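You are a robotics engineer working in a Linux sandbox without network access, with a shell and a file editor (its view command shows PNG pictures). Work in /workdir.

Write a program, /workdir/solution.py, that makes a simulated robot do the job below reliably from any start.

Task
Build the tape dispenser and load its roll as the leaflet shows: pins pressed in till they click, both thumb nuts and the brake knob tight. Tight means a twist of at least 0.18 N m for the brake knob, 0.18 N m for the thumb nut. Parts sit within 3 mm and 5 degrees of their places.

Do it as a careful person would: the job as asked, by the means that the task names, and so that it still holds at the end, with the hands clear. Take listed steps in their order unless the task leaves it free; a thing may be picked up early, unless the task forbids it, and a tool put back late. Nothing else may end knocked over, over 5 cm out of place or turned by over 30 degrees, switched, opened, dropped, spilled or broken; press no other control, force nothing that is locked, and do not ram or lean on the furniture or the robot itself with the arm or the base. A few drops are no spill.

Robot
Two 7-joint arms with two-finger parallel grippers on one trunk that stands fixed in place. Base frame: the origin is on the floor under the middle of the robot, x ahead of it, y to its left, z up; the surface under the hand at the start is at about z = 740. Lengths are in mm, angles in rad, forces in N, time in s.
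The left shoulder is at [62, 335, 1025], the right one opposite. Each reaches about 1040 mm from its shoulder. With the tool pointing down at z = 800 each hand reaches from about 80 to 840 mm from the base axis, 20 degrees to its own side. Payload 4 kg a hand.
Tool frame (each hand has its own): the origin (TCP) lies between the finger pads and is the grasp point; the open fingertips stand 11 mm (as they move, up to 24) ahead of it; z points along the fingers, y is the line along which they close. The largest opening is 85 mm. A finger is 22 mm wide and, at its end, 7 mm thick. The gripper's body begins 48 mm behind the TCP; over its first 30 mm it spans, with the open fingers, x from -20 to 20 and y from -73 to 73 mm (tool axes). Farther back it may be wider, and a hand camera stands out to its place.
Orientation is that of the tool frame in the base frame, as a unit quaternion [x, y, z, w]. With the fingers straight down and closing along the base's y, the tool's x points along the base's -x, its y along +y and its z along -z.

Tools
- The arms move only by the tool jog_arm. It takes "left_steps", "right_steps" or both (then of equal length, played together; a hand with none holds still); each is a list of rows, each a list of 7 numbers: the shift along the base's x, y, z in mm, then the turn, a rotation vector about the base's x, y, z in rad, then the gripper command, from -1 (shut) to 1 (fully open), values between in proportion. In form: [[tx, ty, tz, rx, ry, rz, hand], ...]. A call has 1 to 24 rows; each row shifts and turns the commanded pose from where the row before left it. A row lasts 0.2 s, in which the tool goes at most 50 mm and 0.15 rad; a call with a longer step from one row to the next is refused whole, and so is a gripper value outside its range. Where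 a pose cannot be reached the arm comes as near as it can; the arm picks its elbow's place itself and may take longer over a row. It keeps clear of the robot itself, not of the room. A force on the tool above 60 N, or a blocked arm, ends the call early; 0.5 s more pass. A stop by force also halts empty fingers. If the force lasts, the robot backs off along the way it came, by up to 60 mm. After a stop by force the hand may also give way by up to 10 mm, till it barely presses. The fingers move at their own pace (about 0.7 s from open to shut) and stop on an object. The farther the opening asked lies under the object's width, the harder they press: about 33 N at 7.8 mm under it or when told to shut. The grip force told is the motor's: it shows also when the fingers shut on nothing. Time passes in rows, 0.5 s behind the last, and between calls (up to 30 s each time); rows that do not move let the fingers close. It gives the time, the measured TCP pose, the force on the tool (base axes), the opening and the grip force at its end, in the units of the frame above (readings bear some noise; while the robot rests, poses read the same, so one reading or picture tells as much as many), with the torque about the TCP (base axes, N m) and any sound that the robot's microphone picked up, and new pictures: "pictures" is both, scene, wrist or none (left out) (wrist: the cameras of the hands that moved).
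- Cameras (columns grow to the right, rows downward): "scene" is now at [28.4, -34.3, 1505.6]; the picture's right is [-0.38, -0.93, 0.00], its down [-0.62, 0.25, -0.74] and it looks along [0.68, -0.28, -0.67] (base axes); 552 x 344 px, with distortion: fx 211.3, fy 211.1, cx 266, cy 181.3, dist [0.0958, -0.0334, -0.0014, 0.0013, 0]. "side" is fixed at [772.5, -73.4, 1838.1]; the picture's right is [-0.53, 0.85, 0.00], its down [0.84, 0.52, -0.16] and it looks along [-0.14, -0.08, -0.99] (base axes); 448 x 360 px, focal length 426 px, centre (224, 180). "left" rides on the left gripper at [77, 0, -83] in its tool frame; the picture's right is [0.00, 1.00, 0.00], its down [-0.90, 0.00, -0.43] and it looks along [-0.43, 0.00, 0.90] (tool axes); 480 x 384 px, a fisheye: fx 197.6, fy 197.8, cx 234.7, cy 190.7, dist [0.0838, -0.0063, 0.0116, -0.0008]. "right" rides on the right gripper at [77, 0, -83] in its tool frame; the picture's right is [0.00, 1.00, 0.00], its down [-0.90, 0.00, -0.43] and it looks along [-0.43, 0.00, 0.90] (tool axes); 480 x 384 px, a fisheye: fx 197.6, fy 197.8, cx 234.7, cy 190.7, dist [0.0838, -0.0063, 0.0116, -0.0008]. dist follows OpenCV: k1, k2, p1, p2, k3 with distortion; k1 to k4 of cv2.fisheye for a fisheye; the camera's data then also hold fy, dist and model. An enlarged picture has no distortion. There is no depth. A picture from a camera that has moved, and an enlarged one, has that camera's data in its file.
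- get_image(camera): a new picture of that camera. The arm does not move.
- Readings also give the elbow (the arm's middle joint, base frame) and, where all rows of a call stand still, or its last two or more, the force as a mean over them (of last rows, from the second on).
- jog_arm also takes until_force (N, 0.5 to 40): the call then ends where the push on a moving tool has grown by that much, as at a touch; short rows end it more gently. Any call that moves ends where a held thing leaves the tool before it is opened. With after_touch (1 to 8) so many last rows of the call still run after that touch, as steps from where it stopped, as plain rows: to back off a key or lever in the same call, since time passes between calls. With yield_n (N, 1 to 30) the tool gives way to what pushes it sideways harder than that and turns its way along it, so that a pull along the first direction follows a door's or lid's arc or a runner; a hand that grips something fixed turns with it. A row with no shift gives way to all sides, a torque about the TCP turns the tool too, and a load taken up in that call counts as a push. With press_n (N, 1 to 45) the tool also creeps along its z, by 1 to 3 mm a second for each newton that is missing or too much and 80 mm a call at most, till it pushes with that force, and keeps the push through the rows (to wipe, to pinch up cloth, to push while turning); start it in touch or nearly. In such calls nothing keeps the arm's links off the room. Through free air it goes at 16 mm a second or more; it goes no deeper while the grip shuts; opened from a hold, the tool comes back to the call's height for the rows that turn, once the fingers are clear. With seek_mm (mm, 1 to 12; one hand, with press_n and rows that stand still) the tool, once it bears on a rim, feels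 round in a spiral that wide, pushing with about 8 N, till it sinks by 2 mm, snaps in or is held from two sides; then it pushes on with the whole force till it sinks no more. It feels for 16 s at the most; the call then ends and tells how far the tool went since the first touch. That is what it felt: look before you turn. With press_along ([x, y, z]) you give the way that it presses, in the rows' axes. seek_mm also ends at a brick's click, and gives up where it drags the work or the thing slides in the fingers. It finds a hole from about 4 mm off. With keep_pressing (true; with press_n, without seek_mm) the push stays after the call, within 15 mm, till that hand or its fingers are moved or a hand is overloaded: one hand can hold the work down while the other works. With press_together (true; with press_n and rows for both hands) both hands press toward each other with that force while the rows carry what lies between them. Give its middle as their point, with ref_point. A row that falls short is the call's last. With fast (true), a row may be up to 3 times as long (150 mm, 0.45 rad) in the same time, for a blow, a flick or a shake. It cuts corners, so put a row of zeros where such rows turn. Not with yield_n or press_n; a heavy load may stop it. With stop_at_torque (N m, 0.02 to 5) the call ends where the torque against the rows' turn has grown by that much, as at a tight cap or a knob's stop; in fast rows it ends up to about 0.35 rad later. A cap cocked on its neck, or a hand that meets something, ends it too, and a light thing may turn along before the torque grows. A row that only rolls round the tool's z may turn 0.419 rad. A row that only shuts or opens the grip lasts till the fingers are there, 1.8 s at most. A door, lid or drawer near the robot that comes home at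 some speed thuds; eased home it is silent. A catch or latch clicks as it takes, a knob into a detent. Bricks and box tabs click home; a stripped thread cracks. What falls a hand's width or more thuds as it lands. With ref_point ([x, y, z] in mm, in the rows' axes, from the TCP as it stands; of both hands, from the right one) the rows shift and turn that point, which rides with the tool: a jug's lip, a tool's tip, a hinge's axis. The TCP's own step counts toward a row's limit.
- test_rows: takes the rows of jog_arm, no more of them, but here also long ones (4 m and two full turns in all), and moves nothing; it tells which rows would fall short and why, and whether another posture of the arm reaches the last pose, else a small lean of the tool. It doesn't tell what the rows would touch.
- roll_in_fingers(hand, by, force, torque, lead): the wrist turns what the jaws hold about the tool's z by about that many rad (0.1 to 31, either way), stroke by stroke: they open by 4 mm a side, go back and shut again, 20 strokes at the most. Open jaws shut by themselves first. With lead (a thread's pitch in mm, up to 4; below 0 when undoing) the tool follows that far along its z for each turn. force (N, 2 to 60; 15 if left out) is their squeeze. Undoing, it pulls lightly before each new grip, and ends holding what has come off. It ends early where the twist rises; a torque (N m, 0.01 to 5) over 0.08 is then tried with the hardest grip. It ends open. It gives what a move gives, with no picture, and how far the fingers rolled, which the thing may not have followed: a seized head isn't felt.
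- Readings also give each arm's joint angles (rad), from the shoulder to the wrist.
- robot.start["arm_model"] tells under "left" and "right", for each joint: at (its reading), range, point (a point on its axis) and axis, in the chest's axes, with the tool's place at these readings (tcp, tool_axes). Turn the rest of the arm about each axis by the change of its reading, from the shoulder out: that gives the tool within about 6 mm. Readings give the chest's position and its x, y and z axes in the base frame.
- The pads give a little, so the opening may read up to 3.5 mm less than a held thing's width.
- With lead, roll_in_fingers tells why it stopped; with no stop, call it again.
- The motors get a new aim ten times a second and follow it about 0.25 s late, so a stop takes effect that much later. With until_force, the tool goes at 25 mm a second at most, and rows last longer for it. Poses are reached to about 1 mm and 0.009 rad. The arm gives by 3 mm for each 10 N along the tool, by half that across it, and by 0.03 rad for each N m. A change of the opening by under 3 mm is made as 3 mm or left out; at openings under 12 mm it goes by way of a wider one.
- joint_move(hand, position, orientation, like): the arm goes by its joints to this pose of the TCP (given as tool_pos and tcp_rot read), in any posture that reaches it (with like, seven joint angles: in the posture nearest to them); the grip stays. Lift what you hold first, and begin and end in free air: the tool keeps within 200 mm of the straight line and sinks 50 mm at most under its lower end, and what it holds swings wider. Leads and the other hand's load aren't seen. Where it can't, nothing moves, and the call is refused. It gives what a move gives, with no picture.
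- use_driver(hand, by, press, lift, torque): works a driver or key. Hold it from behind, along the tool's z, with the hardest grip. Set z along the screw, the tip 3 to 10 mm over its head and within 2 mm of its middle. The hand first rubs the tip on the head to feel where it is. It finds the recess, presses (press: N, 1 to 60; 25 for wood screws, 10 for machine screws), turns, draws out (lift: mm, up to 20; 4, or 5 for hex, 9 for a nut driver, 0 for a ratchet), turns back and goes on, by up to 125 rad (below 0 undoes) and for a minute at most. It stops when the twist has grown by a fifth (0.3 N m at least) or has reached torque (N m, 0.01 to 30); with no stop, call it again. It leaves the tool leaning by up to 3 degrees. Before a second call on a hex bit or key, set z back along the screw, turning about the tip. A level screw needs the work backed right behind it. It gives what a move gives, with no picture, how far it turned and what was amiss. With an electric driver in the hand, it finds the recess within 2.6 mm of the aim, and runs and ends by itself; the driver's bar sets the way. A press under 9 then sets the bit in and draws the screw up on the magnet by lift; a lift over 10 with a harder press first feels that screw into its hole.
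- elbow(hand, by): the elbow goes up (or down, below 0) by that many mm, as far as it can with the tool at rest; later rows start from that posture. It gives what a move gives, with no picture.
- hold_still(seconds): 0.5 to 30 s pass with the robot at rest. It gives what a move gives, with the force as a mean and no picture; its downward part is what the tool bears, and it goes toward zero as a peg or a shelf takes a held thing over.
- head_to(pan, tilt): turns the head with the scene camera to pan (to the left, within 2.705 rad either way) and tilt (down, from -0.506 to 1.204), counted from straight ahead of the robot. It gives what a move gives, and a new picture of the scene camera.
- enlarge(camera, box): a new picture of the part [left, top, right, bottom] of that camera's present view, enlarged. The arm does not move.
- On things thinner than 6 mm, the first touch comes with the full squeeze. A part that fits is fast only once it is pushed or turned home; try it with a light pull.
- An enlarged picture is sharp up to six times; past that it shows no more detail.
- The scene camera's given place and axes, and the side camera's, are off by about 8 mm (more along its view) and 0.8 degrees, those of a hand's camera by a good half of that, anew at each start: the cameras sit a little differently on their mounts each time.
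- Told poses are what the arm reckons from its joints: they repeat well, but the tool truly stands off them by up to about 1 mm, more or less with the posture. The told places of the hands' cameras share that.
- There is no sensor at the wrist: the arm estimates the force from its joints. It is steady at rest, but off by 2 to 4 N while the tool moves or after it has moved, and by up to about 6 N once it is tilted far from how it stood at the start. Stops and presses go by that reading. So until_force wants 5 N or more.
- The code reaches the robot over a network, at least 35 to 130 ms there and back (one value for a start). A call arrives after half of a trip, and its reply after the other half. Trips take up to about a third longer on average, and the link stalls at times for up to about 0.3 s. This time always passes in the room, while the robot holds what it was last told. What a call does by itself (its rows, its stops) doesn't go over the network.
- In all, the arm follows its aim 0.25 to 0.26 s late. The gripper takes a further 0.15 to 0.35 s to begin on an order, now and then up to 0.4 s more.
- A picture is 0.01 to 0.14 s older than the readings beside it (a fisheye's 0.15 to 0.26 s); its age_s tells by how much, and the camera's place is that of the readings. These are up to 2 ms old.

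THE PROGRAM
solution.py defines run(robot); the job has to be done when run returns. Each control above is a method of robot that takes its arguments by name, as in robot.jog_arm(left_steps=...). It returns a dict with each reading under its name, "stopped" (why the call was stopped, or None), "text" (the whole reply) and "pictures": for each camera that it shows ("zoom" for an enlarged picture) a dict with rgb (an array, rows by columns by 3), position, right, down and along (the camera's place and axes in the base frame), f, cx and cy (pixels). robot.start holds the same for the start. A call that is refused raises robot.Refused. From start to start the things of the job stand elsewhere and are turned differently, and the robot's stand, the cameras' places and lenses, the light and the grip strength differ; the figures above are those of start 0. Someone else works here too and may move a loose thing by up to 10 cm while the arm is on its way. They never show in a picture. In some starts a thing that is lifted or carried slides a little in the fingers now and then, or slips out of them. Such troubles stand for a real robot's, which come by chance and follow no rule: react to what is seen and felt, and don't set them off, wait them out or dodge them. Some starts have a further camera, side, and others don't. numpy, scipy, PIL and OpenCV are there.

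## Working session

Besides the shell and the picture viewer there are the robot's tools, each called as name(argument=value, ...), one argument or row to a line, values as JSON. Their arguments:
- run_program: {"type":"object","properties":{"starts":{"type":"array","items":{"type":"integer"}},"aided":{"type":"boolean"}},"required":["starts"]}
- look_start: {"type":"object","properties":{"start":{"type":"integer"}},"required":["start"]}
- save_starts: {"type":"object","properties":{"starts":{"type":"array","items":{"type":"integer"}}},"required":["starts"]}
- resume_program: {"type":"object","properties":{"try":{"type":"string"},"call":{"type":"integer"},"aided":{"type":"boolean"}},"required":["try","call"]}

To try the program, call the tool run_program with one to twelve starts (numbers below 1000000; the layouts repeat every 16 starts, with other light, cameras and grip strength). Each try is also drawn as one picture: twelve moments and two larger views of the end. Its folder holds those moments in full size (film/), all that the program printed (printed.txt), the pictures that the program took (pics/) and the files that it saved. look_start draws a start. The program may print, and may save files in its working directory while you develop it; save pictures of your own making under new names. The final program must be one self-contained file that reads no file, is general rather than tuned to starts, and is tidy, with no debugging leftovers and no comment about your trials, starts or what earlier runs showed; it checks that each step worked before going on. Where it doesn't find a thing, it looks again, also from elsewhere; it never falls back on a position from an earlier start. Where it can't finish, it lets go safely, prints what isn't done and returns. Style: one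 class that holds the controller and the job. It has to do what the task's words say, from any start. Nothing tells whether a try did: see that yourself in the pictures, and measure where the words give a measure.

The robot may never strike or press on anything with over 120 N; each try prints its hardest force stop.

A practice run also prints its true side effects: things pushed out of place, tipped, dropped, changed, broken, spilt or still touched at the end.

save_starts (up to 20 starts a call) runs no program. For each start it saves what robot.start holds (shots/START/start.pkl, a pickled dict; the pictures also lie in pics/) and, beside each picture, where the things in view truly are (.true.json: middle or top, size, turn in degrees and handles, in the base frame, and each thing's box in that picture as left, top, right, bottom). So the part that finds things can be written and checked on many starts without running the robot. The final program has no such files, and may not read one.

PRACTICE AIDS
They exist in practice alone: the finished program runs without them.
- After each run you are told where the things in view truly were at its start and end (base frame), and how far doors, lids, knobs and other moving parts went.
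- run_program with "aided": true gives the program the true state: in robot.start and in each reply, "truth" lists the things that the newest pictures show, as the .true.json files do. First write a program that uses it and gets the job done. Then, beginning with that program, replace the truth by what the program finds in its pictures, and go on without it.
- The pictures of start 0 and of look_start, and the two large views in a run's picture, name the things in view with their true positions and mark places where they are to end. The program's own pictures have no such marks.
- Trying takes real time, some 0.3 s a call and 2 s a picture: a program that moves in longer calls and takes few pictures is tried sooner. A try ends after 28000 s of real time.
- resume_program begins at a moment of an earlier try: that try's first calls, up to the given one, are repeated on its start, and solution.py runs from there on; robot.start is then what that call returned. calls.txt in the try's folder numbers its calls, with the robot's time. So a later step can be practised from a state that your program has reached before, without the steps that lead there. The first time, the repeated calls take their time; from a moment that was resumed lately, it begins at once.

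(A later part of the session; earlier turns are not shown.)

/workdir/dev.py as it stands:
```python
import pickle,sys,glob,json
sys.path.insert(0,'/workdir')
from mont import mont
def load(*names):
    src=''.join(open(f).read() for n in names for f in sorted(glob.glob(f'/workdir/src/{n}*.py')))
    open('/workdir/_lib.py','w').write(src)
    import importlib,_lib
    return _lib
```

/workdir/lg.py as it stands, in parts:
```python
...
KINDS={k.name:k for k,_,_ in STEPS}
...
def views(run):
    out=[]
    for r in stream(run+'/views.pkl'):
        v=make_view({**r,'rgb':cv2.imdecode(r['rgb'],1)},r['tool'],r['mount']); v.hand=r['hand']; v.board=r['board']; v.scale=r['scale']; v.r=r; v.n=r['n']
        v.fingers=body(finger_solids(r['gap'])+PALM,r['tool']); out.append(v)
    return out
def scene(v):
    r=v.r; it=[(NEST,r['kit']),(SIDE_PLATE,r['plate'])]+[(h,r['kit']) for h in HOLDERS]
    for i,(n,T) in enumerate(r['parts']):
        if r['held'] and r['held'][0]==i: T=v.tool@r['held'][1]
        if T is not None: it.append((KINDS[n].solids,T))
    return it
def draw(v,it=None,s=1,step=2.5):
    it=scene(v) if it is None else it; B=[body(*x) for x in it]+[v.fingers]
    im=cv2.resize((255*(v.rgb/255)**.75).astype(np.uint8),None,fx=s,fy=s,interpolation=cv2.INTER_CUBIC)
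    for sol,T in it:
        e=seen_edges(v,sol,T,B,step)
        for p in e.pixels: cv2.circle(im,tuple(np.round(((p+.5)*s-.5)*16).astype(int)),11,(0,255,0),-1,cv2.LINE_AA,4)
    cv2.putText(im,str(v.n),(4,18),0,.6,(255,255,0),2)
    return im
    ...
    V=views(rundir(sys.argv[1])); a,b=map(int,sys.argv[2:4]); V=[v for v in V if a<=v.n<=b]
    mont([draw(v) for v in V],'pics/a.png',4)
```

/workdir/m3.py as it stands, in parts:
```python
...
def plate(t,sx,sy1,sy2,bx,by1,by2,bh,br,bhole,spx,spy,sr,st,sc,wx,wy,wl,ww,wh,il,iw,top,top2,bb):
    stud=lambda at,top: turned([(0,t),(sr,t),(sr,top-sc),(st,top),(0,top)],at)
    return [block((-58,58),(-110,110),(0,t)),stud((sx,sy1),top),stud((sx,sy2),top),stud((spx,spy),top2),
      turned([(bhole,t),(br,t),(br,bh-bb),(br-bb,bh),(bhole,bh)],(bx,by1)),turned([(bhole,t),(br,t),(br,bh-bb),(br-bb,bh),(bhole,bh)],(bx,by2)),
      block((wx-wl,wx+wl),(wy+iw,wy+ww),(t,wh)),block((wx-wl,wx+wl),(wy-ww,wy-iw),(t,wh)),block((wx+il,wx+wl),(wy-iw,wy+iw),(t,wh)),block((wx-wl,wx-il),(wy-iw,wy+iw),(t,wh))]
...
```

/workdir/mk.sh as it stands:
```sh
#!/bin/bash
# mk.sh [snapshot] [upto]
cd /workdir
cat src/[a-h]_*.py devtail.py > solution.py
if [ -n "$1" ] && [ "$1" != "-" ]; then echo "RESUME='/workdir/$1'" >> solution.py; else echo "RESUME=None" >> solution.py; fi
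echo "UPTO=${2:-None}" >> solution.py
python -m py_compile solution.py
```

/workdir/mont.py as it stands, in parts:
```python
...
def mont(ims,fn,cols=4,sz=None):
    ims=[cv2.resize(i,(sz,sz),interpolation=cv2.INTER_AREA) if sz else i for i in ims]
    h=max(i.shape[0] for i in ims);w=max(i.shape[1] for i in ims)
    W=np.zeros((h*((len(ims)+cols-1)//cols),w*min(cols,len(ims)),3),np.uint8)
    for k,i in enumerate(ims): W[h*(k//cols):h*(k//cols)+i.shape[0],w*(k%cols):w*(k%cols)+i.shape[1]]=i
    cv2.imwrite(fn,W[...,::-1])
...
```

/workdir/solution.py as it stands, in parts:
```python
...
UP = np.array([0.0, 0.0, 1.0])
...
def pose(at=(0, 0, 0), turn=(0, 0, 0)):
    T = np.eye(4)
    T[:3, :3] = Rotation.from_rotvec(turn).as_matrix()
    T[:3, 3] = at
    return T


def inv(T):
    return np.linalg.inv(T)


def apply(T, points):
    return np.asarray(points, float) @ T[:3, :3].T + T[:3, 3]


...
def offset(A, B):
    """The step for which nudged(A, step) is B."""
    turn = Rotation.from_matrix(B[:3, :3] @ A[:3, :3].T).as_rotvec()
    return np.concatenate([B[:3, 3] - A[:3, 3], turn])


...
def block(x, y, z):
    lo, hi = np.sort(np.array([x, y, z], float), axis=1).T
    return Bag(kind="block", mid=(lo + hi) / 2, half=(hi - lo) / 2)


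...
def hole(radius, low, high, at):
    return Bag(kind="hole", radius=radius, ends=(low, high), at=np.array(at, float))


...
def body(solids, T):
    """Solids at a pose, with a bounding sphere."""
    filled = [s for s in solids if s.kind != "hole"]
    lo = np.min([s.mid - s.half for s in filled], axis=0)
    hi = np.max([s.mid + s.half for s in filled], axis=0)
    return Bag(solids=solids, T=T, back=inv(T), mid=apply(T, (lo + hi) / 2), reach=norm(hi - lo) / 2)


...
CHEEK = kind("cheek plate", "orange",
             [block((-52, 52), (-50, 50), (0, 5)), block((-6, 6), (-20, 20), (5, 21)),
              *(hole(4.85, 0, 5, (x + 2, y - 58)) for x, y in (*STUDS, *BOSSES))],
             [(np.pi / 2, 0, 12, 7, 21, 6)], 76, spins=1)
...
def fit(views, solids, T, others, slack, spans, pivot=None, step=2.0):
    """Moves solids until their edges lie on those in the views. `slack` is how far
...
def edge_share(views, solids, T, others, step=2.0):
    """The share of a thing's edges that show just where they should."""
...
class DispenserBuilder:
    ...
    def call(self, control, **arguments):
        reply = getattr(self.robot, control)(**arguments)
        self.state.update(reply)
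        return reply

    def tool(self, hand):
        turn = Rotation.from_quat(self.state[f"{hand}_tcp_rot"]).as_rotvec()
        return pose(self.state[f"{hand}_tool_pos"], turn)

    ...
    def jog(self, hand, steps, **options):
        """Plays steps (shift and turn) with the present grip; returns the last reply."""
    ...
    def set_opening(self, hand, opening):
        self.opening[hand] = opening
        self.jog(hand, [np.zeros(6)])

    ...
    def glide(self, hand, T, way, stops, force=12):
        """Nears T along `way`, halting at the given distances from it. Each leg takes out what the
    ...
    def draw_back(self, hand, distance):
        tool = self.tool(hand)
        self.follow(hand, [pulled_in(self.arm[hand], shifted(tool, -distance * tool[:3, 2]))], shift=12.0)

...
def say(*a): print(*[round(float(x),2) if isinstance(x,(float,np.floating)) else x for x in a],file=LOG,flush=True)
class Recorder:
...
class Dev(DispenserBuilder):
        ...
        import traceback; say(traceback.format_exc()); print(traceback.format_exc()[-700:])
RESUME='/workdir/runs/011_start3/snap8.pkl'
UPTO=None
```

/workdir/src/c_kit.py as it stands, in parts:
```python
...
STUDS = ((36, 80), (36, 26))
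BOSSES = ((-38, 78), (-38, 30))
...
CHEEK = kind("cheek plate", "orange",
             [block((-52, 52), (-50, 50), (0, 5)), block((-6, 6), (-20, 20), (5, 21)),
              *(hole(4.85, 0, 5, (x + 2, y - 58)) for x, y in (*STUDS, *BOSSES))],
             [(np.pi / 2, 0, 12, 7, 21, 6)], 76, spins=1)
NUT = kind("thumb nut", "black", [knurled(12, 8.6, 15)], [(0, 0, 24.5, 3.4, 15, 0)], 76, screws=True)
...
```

```bash
cd /workdir && grep -v '   glide' runs/012_start3/notes.txt | cut -c1-300; ls -la --time-style=full-iso runs/012_start3 | grep -E 'snap|solution|film.png|notes'| awk '{print $7,$9}'; grep '   glide' runs/012_start3/notes.txt | head -24
```

```text
== step 8 thumb nut call 289 t=640.5 cpu=1
inspected thumb nut [-0.39 -0.48  0.41] 0.74 0.0
  move right True 0.47 0.0 [ 0.    0.   28.83]
  hover [ 0.27  0.36  0.01 -0.    0.    0.  ] 0.82
  shut 24.8 24.5 [-0.29  0.    0.05  0.    0.    0.  ]
  in hand [-0.29  0.05  0.34 -0.09 -0.09  0.  ] 0.83
  plate [-0.14 -0.35  0.21  0.    0.01 -0.13] 0.73
  lowered [ 0.26  0.09 -2.57  0.2   0.03 -0.31] [-0.3, 0.0, 1.4]
  [313] roll_in_fingers t=737.6 fingers rolled: 15.708 | strokes: 6
  rolled [0.31 1.15 5.43] 37.6
  [314] roll_in_fingers t=798.0 fingers rolled: 12.566 | strokes: 5
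  rolled [0.57 0.69 3.53] 37.6
  [315] roll_in_fingers t=862.6 fingers rolled: 9.652 | strokes: 6 | stopped: the twist at the wrist rose to the torque asked for
  rolled [0.23 0.19 1.93] 37.6
  sits [-0.08  0.14 -0.03 -0.03  0.02  0.  ] 0.84
== step 9 brake washer call 319 t=866.2 cpu=5
stored brake washer [ 0.58 -0.44  1.1   0.   -0.    0.  ] 0.89
  move right True 1.93 0.0 [ 0.    0.   23.88]
  hover [ 0.15 -0.08 -0.35 -0.   -0.    0.  ] 0.93
  shut 34.0 34 [-0.29 -0.    0.1  -0.    0.    0.  ]
  in hand [-0.43  0.02  0.48  0.03  0.27  0.  ] 0.9
  plate [-0.46  0.12 -0.11  0.01 -0.    0.07] 0.84
  lowered [ 0.09 -0.03 -0.39  0.13  0.09  0.13] [-0.6, 1.6, 0.2]
  lowered [-0.61 -0.13 -2.99  0.13  0.09  0.13] [0.4, 1.8, 0.6]
  sits [-0.34 -0.02  0.05  0.11 -0.08  0.  ] 0.88
== step 10 roll hub call 349 t=932.6 cpu=30
inspected roll hub [-0.34 -0.01  0.52] 0.81 0.02
  move right True 0.06 7.5 [-1.95  0.   52.34]
  hover [ 0.13 -0.12  0.1   0.    0.   -0.  ] 0.9
  shut 26.4 27 [ 0.06  0.   -0.03 -0.   -0.    0.  ]
  in hand [-0.47 -0.15  1.74  0.26  0.17  0.03] 0.88
  plate [-0.08  0.06 -0.06 -0.    0.    0.06] 0.93
  lowered [-0.66  0.29  0.35  0.25 -0.14 -0.01] [0.4, 1.6, 0.5]
  lowered [ 0.84  0.69 -0.05  0.25 -0.14 -0.01] [-0.7, 0.5, 5.9]
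  sits [ 0.19  0.15 -0.01 -0.11  0.27  0.  ] 0.85
== step 11 tape roll call 379 t=982.0 cpu=35
inspected tape roll [0.22 0.77 0.05] 0.83 0.05
  move right True 0.22 0.0 [  0.   -43.4   56.99]
  hover [-0.03 -0.11  0.14  0.    0.   -0.  ] 0.88
  shut 12.8 13 [ 0.1  0.  -0.3  0.   0.   0. ]
  in hand [ 0.23  0.21  0.29 -0.1   0.03  0.06] 0.9
  plate [ 0.01  0.19  0.17  0.01 -0.01  0.11] 0.79
  lowered [-0.55 -0.05  0.24  0.17  0.26  0.02] [2.1, 1.7, -0.6]
  lowered [ 0.55 -0.02 -0.38  0.3   0.17  0.02] [-0.3, 1.5, 4.6]
  sits [ 0.38  0.18 -0.46  0.09  0.1  -0.  ] 0.9
== step 12 brake collar call 408 t=1026.5 cpu=39
inspected brake collar [0.53 0.46 0.8 ] 0.94 0.0
  move right True 1.11 0.0 [ 0.    0.   27.51]
  hover [-0.47 -0.13  0.02  0.   -0.    0.  ] 0.94
  shut 22.0 22 [ 0.02  0.    0.24  0.   -0.    0.  ]
  in hand [-0.13 -0.02  0.36 -0.1   0.15  0.  ] 0.93
  plate [-0.26 -0.14 -0.01  0.01  0.01 -0.08] 0.84
  lowered [-0.07  0.24  0.03 -0.    0.04 -0.19] [-0.2, 1.3, 0.0]
  lowered [ 0.53  0.64 -0.27 -0.    0.04 -0.07] [-0.5, 0.3, 5.1]
  sits [ 0.16  0.46 -1.47 -0.09  0.08 -0.  ] 0.97
== step 13 brake knob call 437 t=1075.4 cpu=49
inspected brake knob [ 0.25 -0.43  0.16] 0.92 0.0
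  move right True 0.14 0.0 [ 0.    0.   28.22]
  hover [-0.25  0.29  0.13 -0.    0.   -0.  ] 0.85
  shut 32.8 32.5 [ 0.57 -0.   -0.17 -0.   -0.    0.  ]
  in hand [-0.13  0.05  0.23  0.16 -0.34 -0.  ] 0.83
  plate [ 0.05  0.19  0.07  0.    0.   -0.01] 0.81
  lowered [-0.37 -0.39  0.06 -0.15  0.05 -0.17] [-0.7, 1.2, 6.6]
  [461] roll_in_fingers t=1172.2 fingers rolled: 15.882 | strokes: 6
  rolled [0.61 0.2  4.76] 48.0
  [462] roll_in_fingers t=1235.5 fingers rolled: 12.566 | strokes: 5
  rolled [1.22 0.35 2.86] 48.0
  [463] roll_in_fingers t=1300.5 fingers rolled: 9.425 | strokes: 6 | stopped: the twist at the wrist rose to the torque asked for
  rolled [-0.51  0.17  0.58] 48.0
  sits [-0.03  0.24  0.13 -0.02  0.29  0.  ] 0.85
00:00:00.000000000 film.png
21:02:14.235413756 notes.txt
20:44:51.587138036 snap10.pkl
20:45:53.772182669 snap11.pkl
20:46:56.876314751 snap12.pkl
20:48:05.332818069 snap13.pkl
20:34:06.782769854 snap8.pkl
20:43:17.425824425 snap9.pkl
20:17:03.377934664 solution.py
   glide 18.51 [-0.44 -0.28  0.14  2.1  -1.43 -1.06] [0.6, 1.2, 1.6]
   glide 12.51 [ 0.06 -0.28  0.14  2.1  -1.43 -1.06] [0.6, 1.3, 1.4]
   glide 3 [-0.12 -0.08  0.25  2.1  -1.43 -1.06] [0.6, 1.7, 1.8]
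   glide 0 [-0.32 -0.07 -0.05  2.1  -1.43 -1.06] [1.7, 2.0, 1.5]
   glide 10 [ 0.3  -0.17  0.23 -5.3   2.34  5.31] [1.2, 2.2, 1.1]
   glide 6 [-0.24  0.39 -0.17  3.46  0.56 -5.39] [0.7, 0.6, 1.2]
   glide 2 [-0.24  0.39  0.03  3.46  0.56 -5.39] [-0.3, 1.5, 0.4]
   glide 12.46 [ 0.23 -0.07 -0.17 -1.99 -2.18 -2.  ] [-0.6, 1.8, -0.6]
   glide 6.46 [ 0.52 -0.07  0.13 -1.99 -2.18 -2.  ] [0.0, 1.5, -0.2]
   glide 3 [-0.09  0.03 -0.1  -1.99 -2.18 -2.  ] [1.2, 1.3, 1.2]
   glide 0 [-0.29  0.23 -0.1  -1.99 -2.18 -2.  ] [0.8, 1.6, 0.2]
   glide 10 [ 0.04 -0.25  0.2   1.1  -4.65 -3.84] [-0.1, 1.4, 1.6]
   glide 6 [-0.16 -0.65  0.2   1.1  -4.65 -3.84] [-0.4, 1.1, -0.5]
   glide 2 [-0.41 -0.23 -0.19  2.3   1.56  2.37] [0.3, 1.6, -0.3]
   glide 30 [-0.31 -0.13 -0.09  2.3   1.56  2.37] [-0.4, 1.6, 0.7]
   glide 6 [-0.01  0.47  0.01  2.3   1.56  2.37] [0.3, 1.5, 1.4]
   glide 25.47 [ 0.06 -0.   -0.52 -0.78 -5.77 -3.45] [0.7, 1.0, -1.4]
   glide 19.47 [-0.28 -0.01  0.43  0.27  2.14 -3.51] [0.1, 1.6, 0.7]
   glide 3 [-0.74  0.02 -0.14  0.53  4.12 -3.53] [-0.1, 2.0, 1.6]
   glide 0 [-0.01 -0.28  0.04  0.53  4.12 -3.53] [-1.2, 1.3, 0.3]
   glide 10 [-0.46 -0.01 -0.45  4.35 -2.52 -0.1 ] [0.3, 0.1, 1.2]
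   glide 6 [-0.06 -0.21  0.05  4.35 -2.52 -0.1 ] [0.1, 0.7, 0.3]
   glide 2 [-0.06  0.09 -0.05  4.35 -2.52 -0.1 ] [0.1, 0.9, 0.0]
   glide 30 [ 0.34  0.09 -0.25  4.35 -2.52 -0.1 ] [-0.1, 1.2, 1.5]
```

View /workdir/runs/012_start3/film.png

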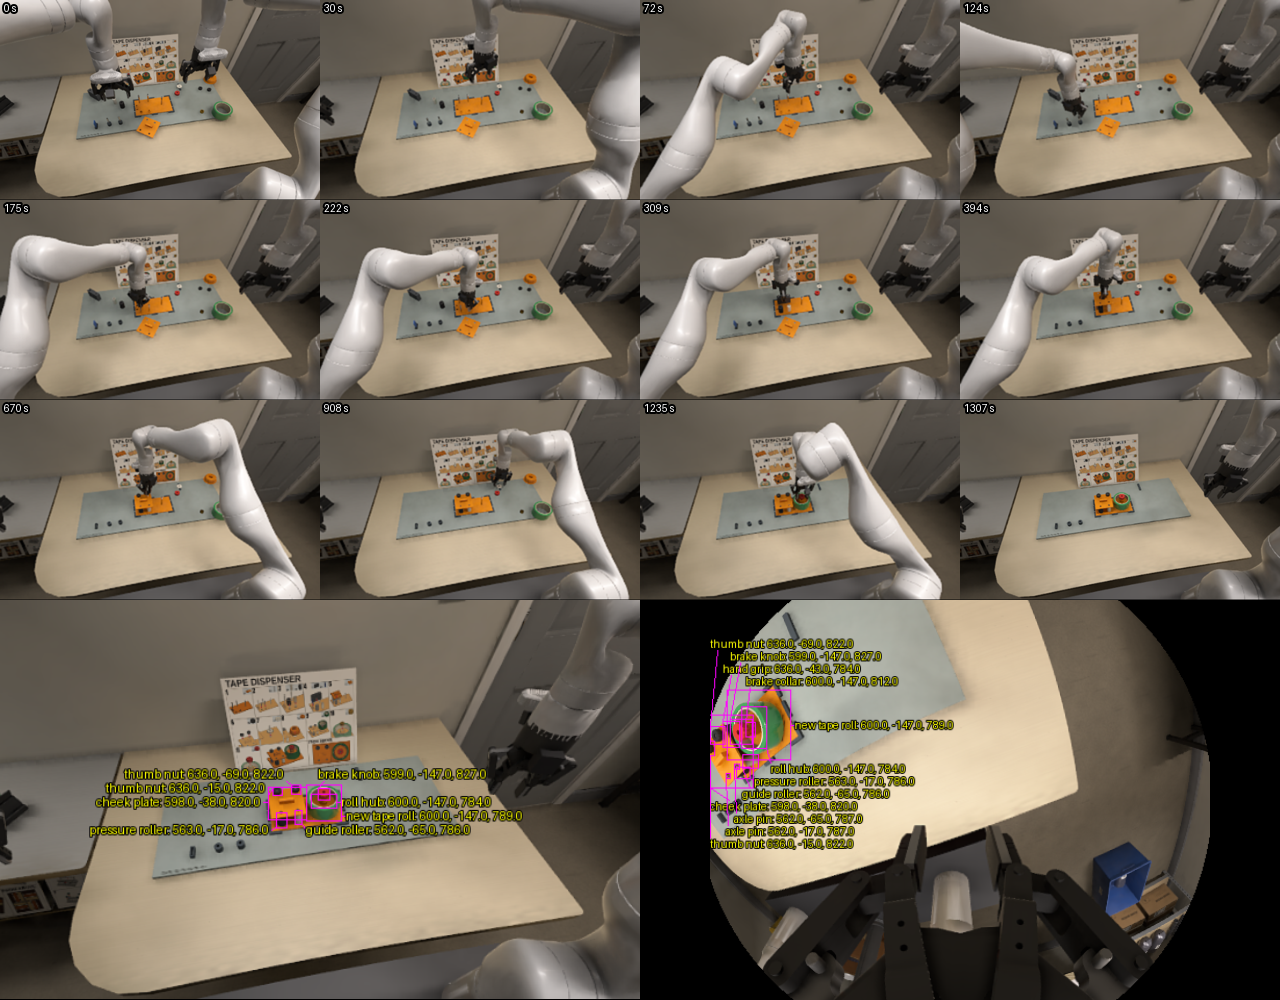

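```bash
cd /workdir && for d in runs/008_*; do echo $d $(stat -c %y $d/solution.py | cut -c12-19) $(stat -c %y $d/views.pkl | cut -c12-19); done; nproc; free -g | head -2; ps aux --sort=-%cpu | head -5 | cut -c1-150; du -sh runs; df -h /workdir | tail -1
OMP_NUM_THREADS=1 python - <<'E'
from lg import *
V=[v for v in views('runs/011_start3') if v.n in (230,233,237,247,258)]
ims=[]
for v in V:
    it=scene(v); T=[x[1] for x in it if x[0] is CHEEK.solids][0]; oth=[body(*x) for x in it if x[0] is not CHEEK.solids]
    F=fit([v],CHEEK.solids,T,oth,np.array([2,2,2,.03,.03,.03]),(4,3,2,1,.5,.5))
    print(v.n,offset(T,F)*(1,1,1,57,57,57),edge_share([v],CHEEK.solids,F,oth), offset(inv(v.tool)@T,inv(v.tool)@F)*(1,1,1,57,57,57))
    if v.n>233: ims.append(draw(v,[(CHEEK.solids,F)],s=1.35))
mont(ims,'pics/a.png',3)
E
```

```text
runs/008_start1 14:32:13 14:33:17
runs/008_start10 14:32:38 14:33:47
runs/008_start11 14:32:34 14:33:42
runs/008_start12 14:32:16 14:33:21
runs/008_start13 14:31:55 14:33:03
runs/008_start14 14:32:15 14:33:19
runs/008_start2 14:31:55 14:33:05
runs/008_start3 14:32:38 14:33:44
runs/008_start4 14:31:55 14:33:02
runs/008_start7 14:32:15 14:33:20
runs/008_start8 14:32:38 14:33:44
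runs/008_start9 14:31:56 14:33:03
2
               total        used        free      shared  buff/cache   available
Mem:               3           0           3           0           0           3
USER       PID %CPU %MEM    VSZ   RSS TTY      STAT START   TIME COMMAND
root      3710  0.1  0.0      0     0 ?        I    20:15   0:08 [kdamond.0]
root         1  0.1  0.3  65188 13124 ?        S<Ll 09:30   1:20 /process_api --firecracker-init --addr 0.0.0.0:2024 --max-ws-buffer-size 32768 --bloc
root      2943  0.0  0.0      0     0 ?        I    18:18   0:00 [kworker/0:1-virtio_vsock]
605M	runs
/dev/vda        252G  2.0G   80G   3% /
230 [-0.55  0.73  0.88  0.23 -0.26  0.22] 0.7564000621357506 [ 0.07 -0.91 -0.88 -0.01  0.34 -0.22]
233 [-0.05  0.92  0.71 -0.22  0.68  0.16] 0.8029876745501676 [-0.68  0.63 -0.71 -0.39  0.6  -0.16]
237 [-0.17 -0.32 -0.04  0.62  0.01 -0.1 ] 0.8561218420587943 [-0.36  0.04  0.08  0.38  0.5   0.06]
247 [ 1.86 -0.65 -1.29  0.17 -0.47 -0.02] 0.8368736685087642 [ 0.82 -1.85  1.19  0.46 -0.17 -0.05]
258 [ 0.25 -1.31 -0.85 -0.27 -4.14  0.61] 0.7386283244557217 [ 1.42 -0.24  0.65  4.    0.32 -1.22]
```

View /workdir/pics/a.png

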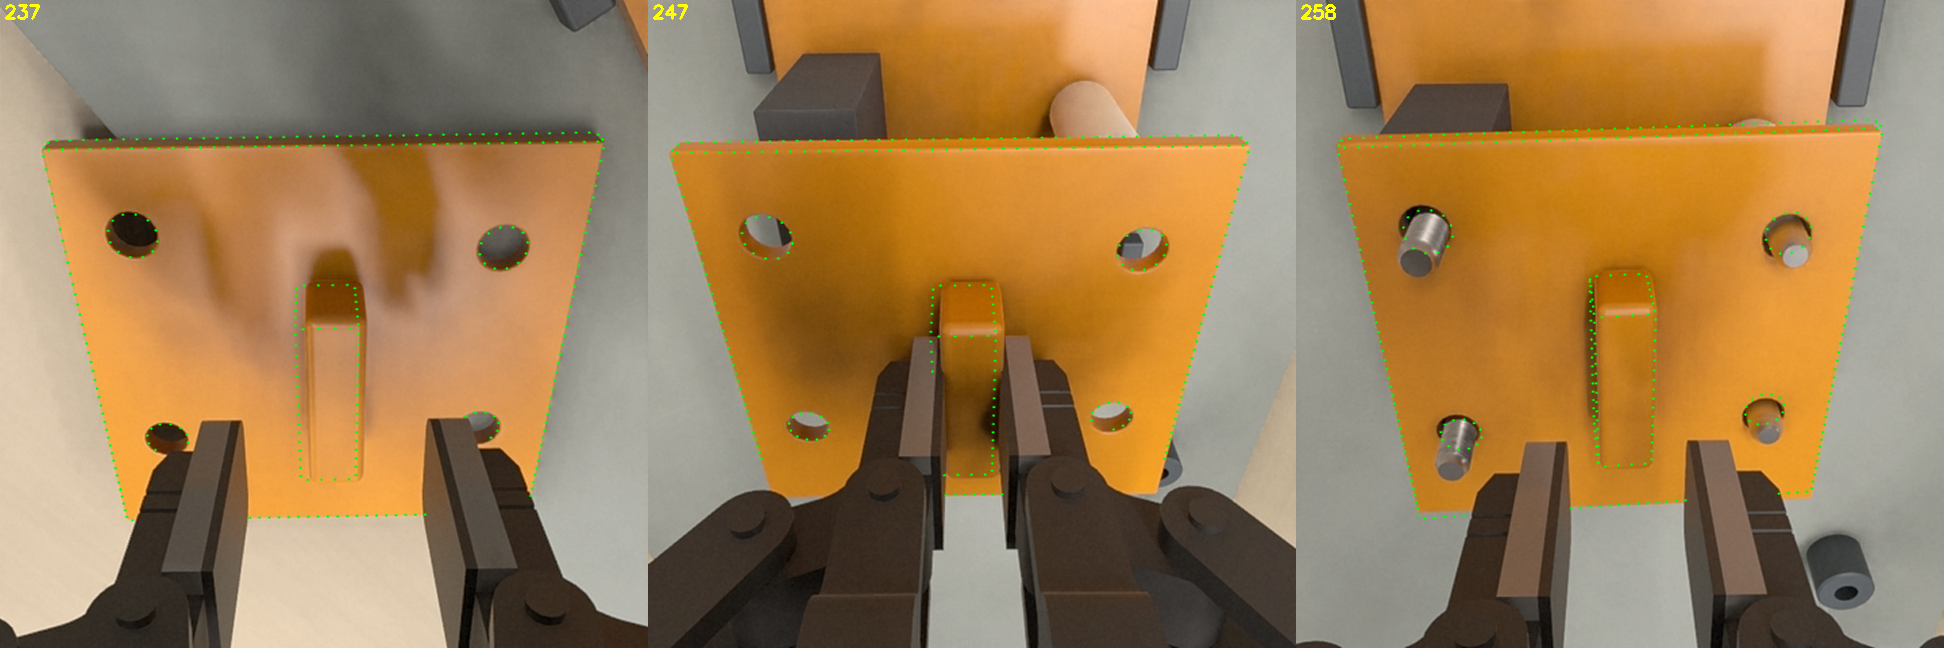

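```bash
cd /workdir && python - <<'E'
p='src/c_kit.py'; s=open(p).read()
s=s.replace("block((-6, 6), (-20, 20), (5, 21))","block((-8, 4), (-20, 20), (5, 21))").replace("[(np.pi / 2, 0, 12, 7, 21, 6)]","[(np.pi / 2, 2, 12, 7, 21, 6)]")
open(p,'w').write(s)
E
OMP_NUM_THREADS=1 python - <<'E'
from lg import *
load('a','b','c','d','e')
import importlib,_lib
print(pose(turn=UP*np.pi/2)@np.array([0,2,0,1]))
V=[v for v in views('runs/011_start3') if v.n in (230,233,237,247,258)]
for th in (4,5):
  for top in (20,21):
    S=[block((-52, 52), (-50, 50), (0, th)), block((-8, 4), (-20, 20), (th, top)),*(hole(4.85, 0, th, (x + 2, y - 58)) for x, y in (*STUDS, *BOSSES))]
    o=[]
    for v in V:
        it=scene(v); T=[x[1] for x in it if x[0] is CHEEK.solids][0]; oth=[body(*x) for x in it if x[0] is not CHEEK.solids]
        F=fit([v],S,T,oth,np.array([2,2,2,.01,.01,.03]),(4,3,2,1,.5,.5))
        o.append((round(edge_share([v],S,F,oth),2),round(apply(inv(v.r['plate']),F[:3,3])[2],1)))
    print(th,top,np.array(o).T.tolist())
E
cat > exp1.py <<'E'

def run(robot):
    d=pickle.load(open(RESUME,'rb')); b=Dev.__new__(Dev); n=d.pop('n'); vars(b).update(d); b.robot=Recorder(robot,n)
    b.parts=[Bag(**{**p,'kind':KINDS[p['kind']]}) for p in d['parts']]
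    h='right'; nut=b.plate@b.parts[7].seat
    def grab():
        T=b.tool(h); T[:3,3]=nut[:3,3]+UP*28.8
        b.glide(h,T,-UP,(3,0)); b.set_opening(h,0); b.jog(h,[np.zeros(6)]*4)
    def curve(sign,n,step=0.012):
        T0=b.tool(h); o=[]
        for i in range(n):
            r=b.jog(h,[(0,0,0,0,0,sign*step)]+[np.zeros(6)]*3); o.append((round(offset(T0,b.tool(h))[5],3),r['right_moment'][2]))
        say('curve',sign,o)
    b.set_opening(h,33)
    grab(); say('m0',[b.jog(h,[np.zeros(6)]*2)['right_moment'][2] for _ in range(5)])
    curve(-1,14); b.set_opening(h,33); grab(); curve(1,16,0.02); b.jog(h,[(0,0,0,0,0,0.15)]*3)
    for tq in (0.3,0.45,0.7):
        b.call('roll_in_fingers',hand=h,by=6,force=25,torque=tq,lead=1.25); b.opening[h]=37
        grab(); curve(1,14,0.02); b.jog(h,[(0,0,0,0,0,0.15)]*2)
    b.set_opening(h,33); b.draw_back(h,40)
E
./mk.sh runs/011_start3/snap8.pkl && cat exp1.py >> solution.py
```

```text
[-2.  0.  0.  1.]
4 20 [[0.87, 0.88, 0.91, 0.9, 0.94], [0.7, 0.6, 0.9, 89.5, 57.8]]
4 21 [[0.86, 0.87, 0.9, 0.89, 0.94], [0.6, 0.6, 0.9, 89.5, 57.8]]
5 20 [[0.85, 0.87, 0.94, 0.87, 0.92], [-0.3, -0.4, -0.2, 88.5, 56.8]]
5 21 [[0.85, 0.88, 0.94, 0.88, 0.93], [-0.3, -0.4, -0.2, 88.5, 56.8]]
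```

resume_program(
  try="011_start3",
  call=289,
  aided=true,
)

```text
start 3: the program ran to its end; ended at 841 s after 108 calls; force stops 0; side effects: none; picture: runs/013_start3/film.png
truly, at the start (base frame, mm): brake washer middle [730.0, -295.0, 762.0], turned -90.0 degrees; roll hub middle [762.0, -522.0, 774.0], turned -93.0 degrees; new tape roll middle [481.0, -472.0, 776.0], turned -45.0 degrees; brake collar middle [506.0, -370.0, 758.0], turned 153.0 degrees; pressure roller middle [625.0, 90.0, 774.0], turned -105.0 degrees; guide roller middle [663.0, 133.0, 774.0], turned 61.0 degrees; tape wiper middle [510.0, 235.0, 777.0], turned -90.0 degrees; hand grip middle [732.0, 255.0, 778.0], turned -134.0 degrees; cheek plate middle [459.0, -47.0, 762.0], turned 55.0 degrees; brake knob middle [670.0, -264.0, 761.0], turned -112.0 degrees; axle pin middle [510.0, 105.0, 785.0], turned -90.0 degrees; thumb nut middle [687.0, -425.0, 759.0], turned 83.0 degrees; axle pin middle [510.0, 165.0, 785.0], turned -90.0 degrees; thumb nut middle [666.0, -477.0, 759.0], turned 156.0 degrees; side plate middle [600.0, -95.0, 790.0], turned -90.0 degrees; tape dispenser kit board middle [620.0, -95.0, 756.0], turned -90.0 degrees
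truly, at the end (base frame, mm): brake washer middle [730.0, -295.0, 762.0], turned -90.0 degrees; roll hub middle [762.0, -522.0, 774.0], turned -93.0 degrees; new tape roll middle [481.0, -472.0, 776.0], turned -45.0 degrees; brake collar middle [506.0, -370.0, 758.0], turned 153.0 degrees; pressure roller middle [562.0, -18.0, 786.0], turned -119.0 degrees; guide roller middle [562.0, -66.0, 786.0], turned 32.0 degrees; tape wiper middle [598.0, 4.0, 783.0], turned -89.0 degrees; hand grip middle [637.0, -43.0, 784.0], turned 91.0 degrees; cheek plate middle [599.0, -39.0, 820.0], turned -89.0 degrees; brake knob middle [670.0, -264.0, 761.0], turned -112.0 degrees; thumb nut middle [687.0, -425.0, 759.0], turned 83.0 degrees; axle pin middle [562.0, -18.0, 787.0], turned -105.0 degrees; thumb nut middle [636.0, -15.0, 822.0], turned -160.0 degrees; side plate middle [601.0, -95.0, 790.0], turned -90.0 degrees; tape dispenser kit board middle [620.0, -95.0, 756.0], turned -90.0 degrees; leaflet middle [895.0, -101.0, 873.0], turned -91.0 degrees
```

```bash
cd /workdir && sed 's/np.float64//g' runs/013_start3/notes.txt | cut -c1-420
```

```text
   glide 3 [-0.31  0.71 -0.05  0.    0.    0.  ] [0.2, 1.2, 0.8]
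   glide 0 [ 0.29 -0.29 -0.35  0.    0.    0.  ] [0.9, 1.7, 1.0]
m0 [0.06, 0.06, 0.07, 0.04, 0.1]
curve -1 [((-0.002), 0.28), ((-0.016), 0.29), ((-0.026), 0.31), ((-0.037), 0.23), ((-0.051), 0.38), ((-0.059), 0.34), ((-0.073), 0.39), ((-0.087), 0.3), ((-0.097), 0.35), ((-0.107), 0.31), ((-0.125), 0.31), ((-0.137), 0.3), ((-0.145), 0.22), ((-0.157), 0.35)]
   glide 3 [-0.01 -0.29  0.25  0.    0.    0.  ] [-0.3, 0.3, 0.6]
   glide 0 [ 0.09  0.11 -0.45  0.    0.    0.  ] [0.6, 1.8, 0.2]
curve 1 [((0.014), 0.0), ((0.034), -0.04), ((0.052), -0.05), ((0.07), -0.01), ((0.095), -0.05), ((0.109), -0.1), ((0.129), -0.19), ((0.149), -0.2), ((0.169), -0.26), ((0.19), -0.15), ((0.21), -0.28), ((0.226), -0.26), ((0.245), -0.21), ((0.269), -0.16), ((0.29), -0.21), ((0.312), -0.35)]
  [336] roll_in_fingers t=714.4 fingers rolled: 0.384 | strokes: 2 | stopped: the twist at the wrist rose to the torque asked for
   glide 3 [ 0.09 -0.19  0.15  0.    0.    0.  ] [1.0, 0.9, 0.1]
   glide 0 [ 0.09 -0.19 -0.45  0.    0.    0.  ] [0.0, 1.6, 0.9]
curve 1 [((0.01), -0.12), ((0.029), -0.15), ((0.049), -0.21), ((0.072), -0.05), ((0.092), -0.16), ((0.111), -0.04), ((0.136), -0.04), ((0.148), -0.16), ((0.178), -0.04), ((0.19), -0.12), ((0.216), -0.01), ((0.23), -0.02), ((0.255), -0.04), ((0.272), -0.03)]
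  [356] roll_in_fingers t=753.6 fingers rolled: 0.541 | strokes: 2 | stopped: the twist at the wrist rose to the torque asked for
   glide 3 [-0.01  0.31  0.65  0.    0.    0.  ] [0.4, 2.2, 0.1]
   glide 0 [-0.11  0.31 -0.75  0.    0.    0.  ] [0.2, 1.3, -1.2]
curve 1 [((0.016), -0.1), ((0.033), -0.15), ((0.054), -0.17), ((0.074), -0.2), ((0.09), -0.21), ((0.111), -0.21), ((0.128), -0.2), ((0.148), -0.17), ((0.166), -0.2), ((0.187), -0.16), ((0.207), -0.17), ((0.229), -0.17), ((0.251), -0.1), ((0.27), -0.14)]
  [376] roll_in_fingers t=812.6 fingers rolled: 5.288 | strokes: 4 | stopped: it turns too hard, or the strokes slip, at about 0.48 N m
   glide 3 [-0.51 -0.39 -0.05  0.    0.    0.  ] [0.8, 1.8, 0.0]
   glide 0 [-0.21  0.01 -0.65  0.    0.    0.  ] [0.2, 1.2, 0.7]
curve 1 [((0.012), -0.2), ((0.035), -0.17), ((0.059), -0.15), ((0.078), -0.12), ((0.104), -0.13), ((0.118), -0.14), ((0.145), -0.01), ((0.159), -0.1), ((0.179), -0.13), ((0.199), -0.18), ((0.219), -0.22), ((0.239), -0.27), ((0.256), -0.3), ((0.276), -0.28)]
```

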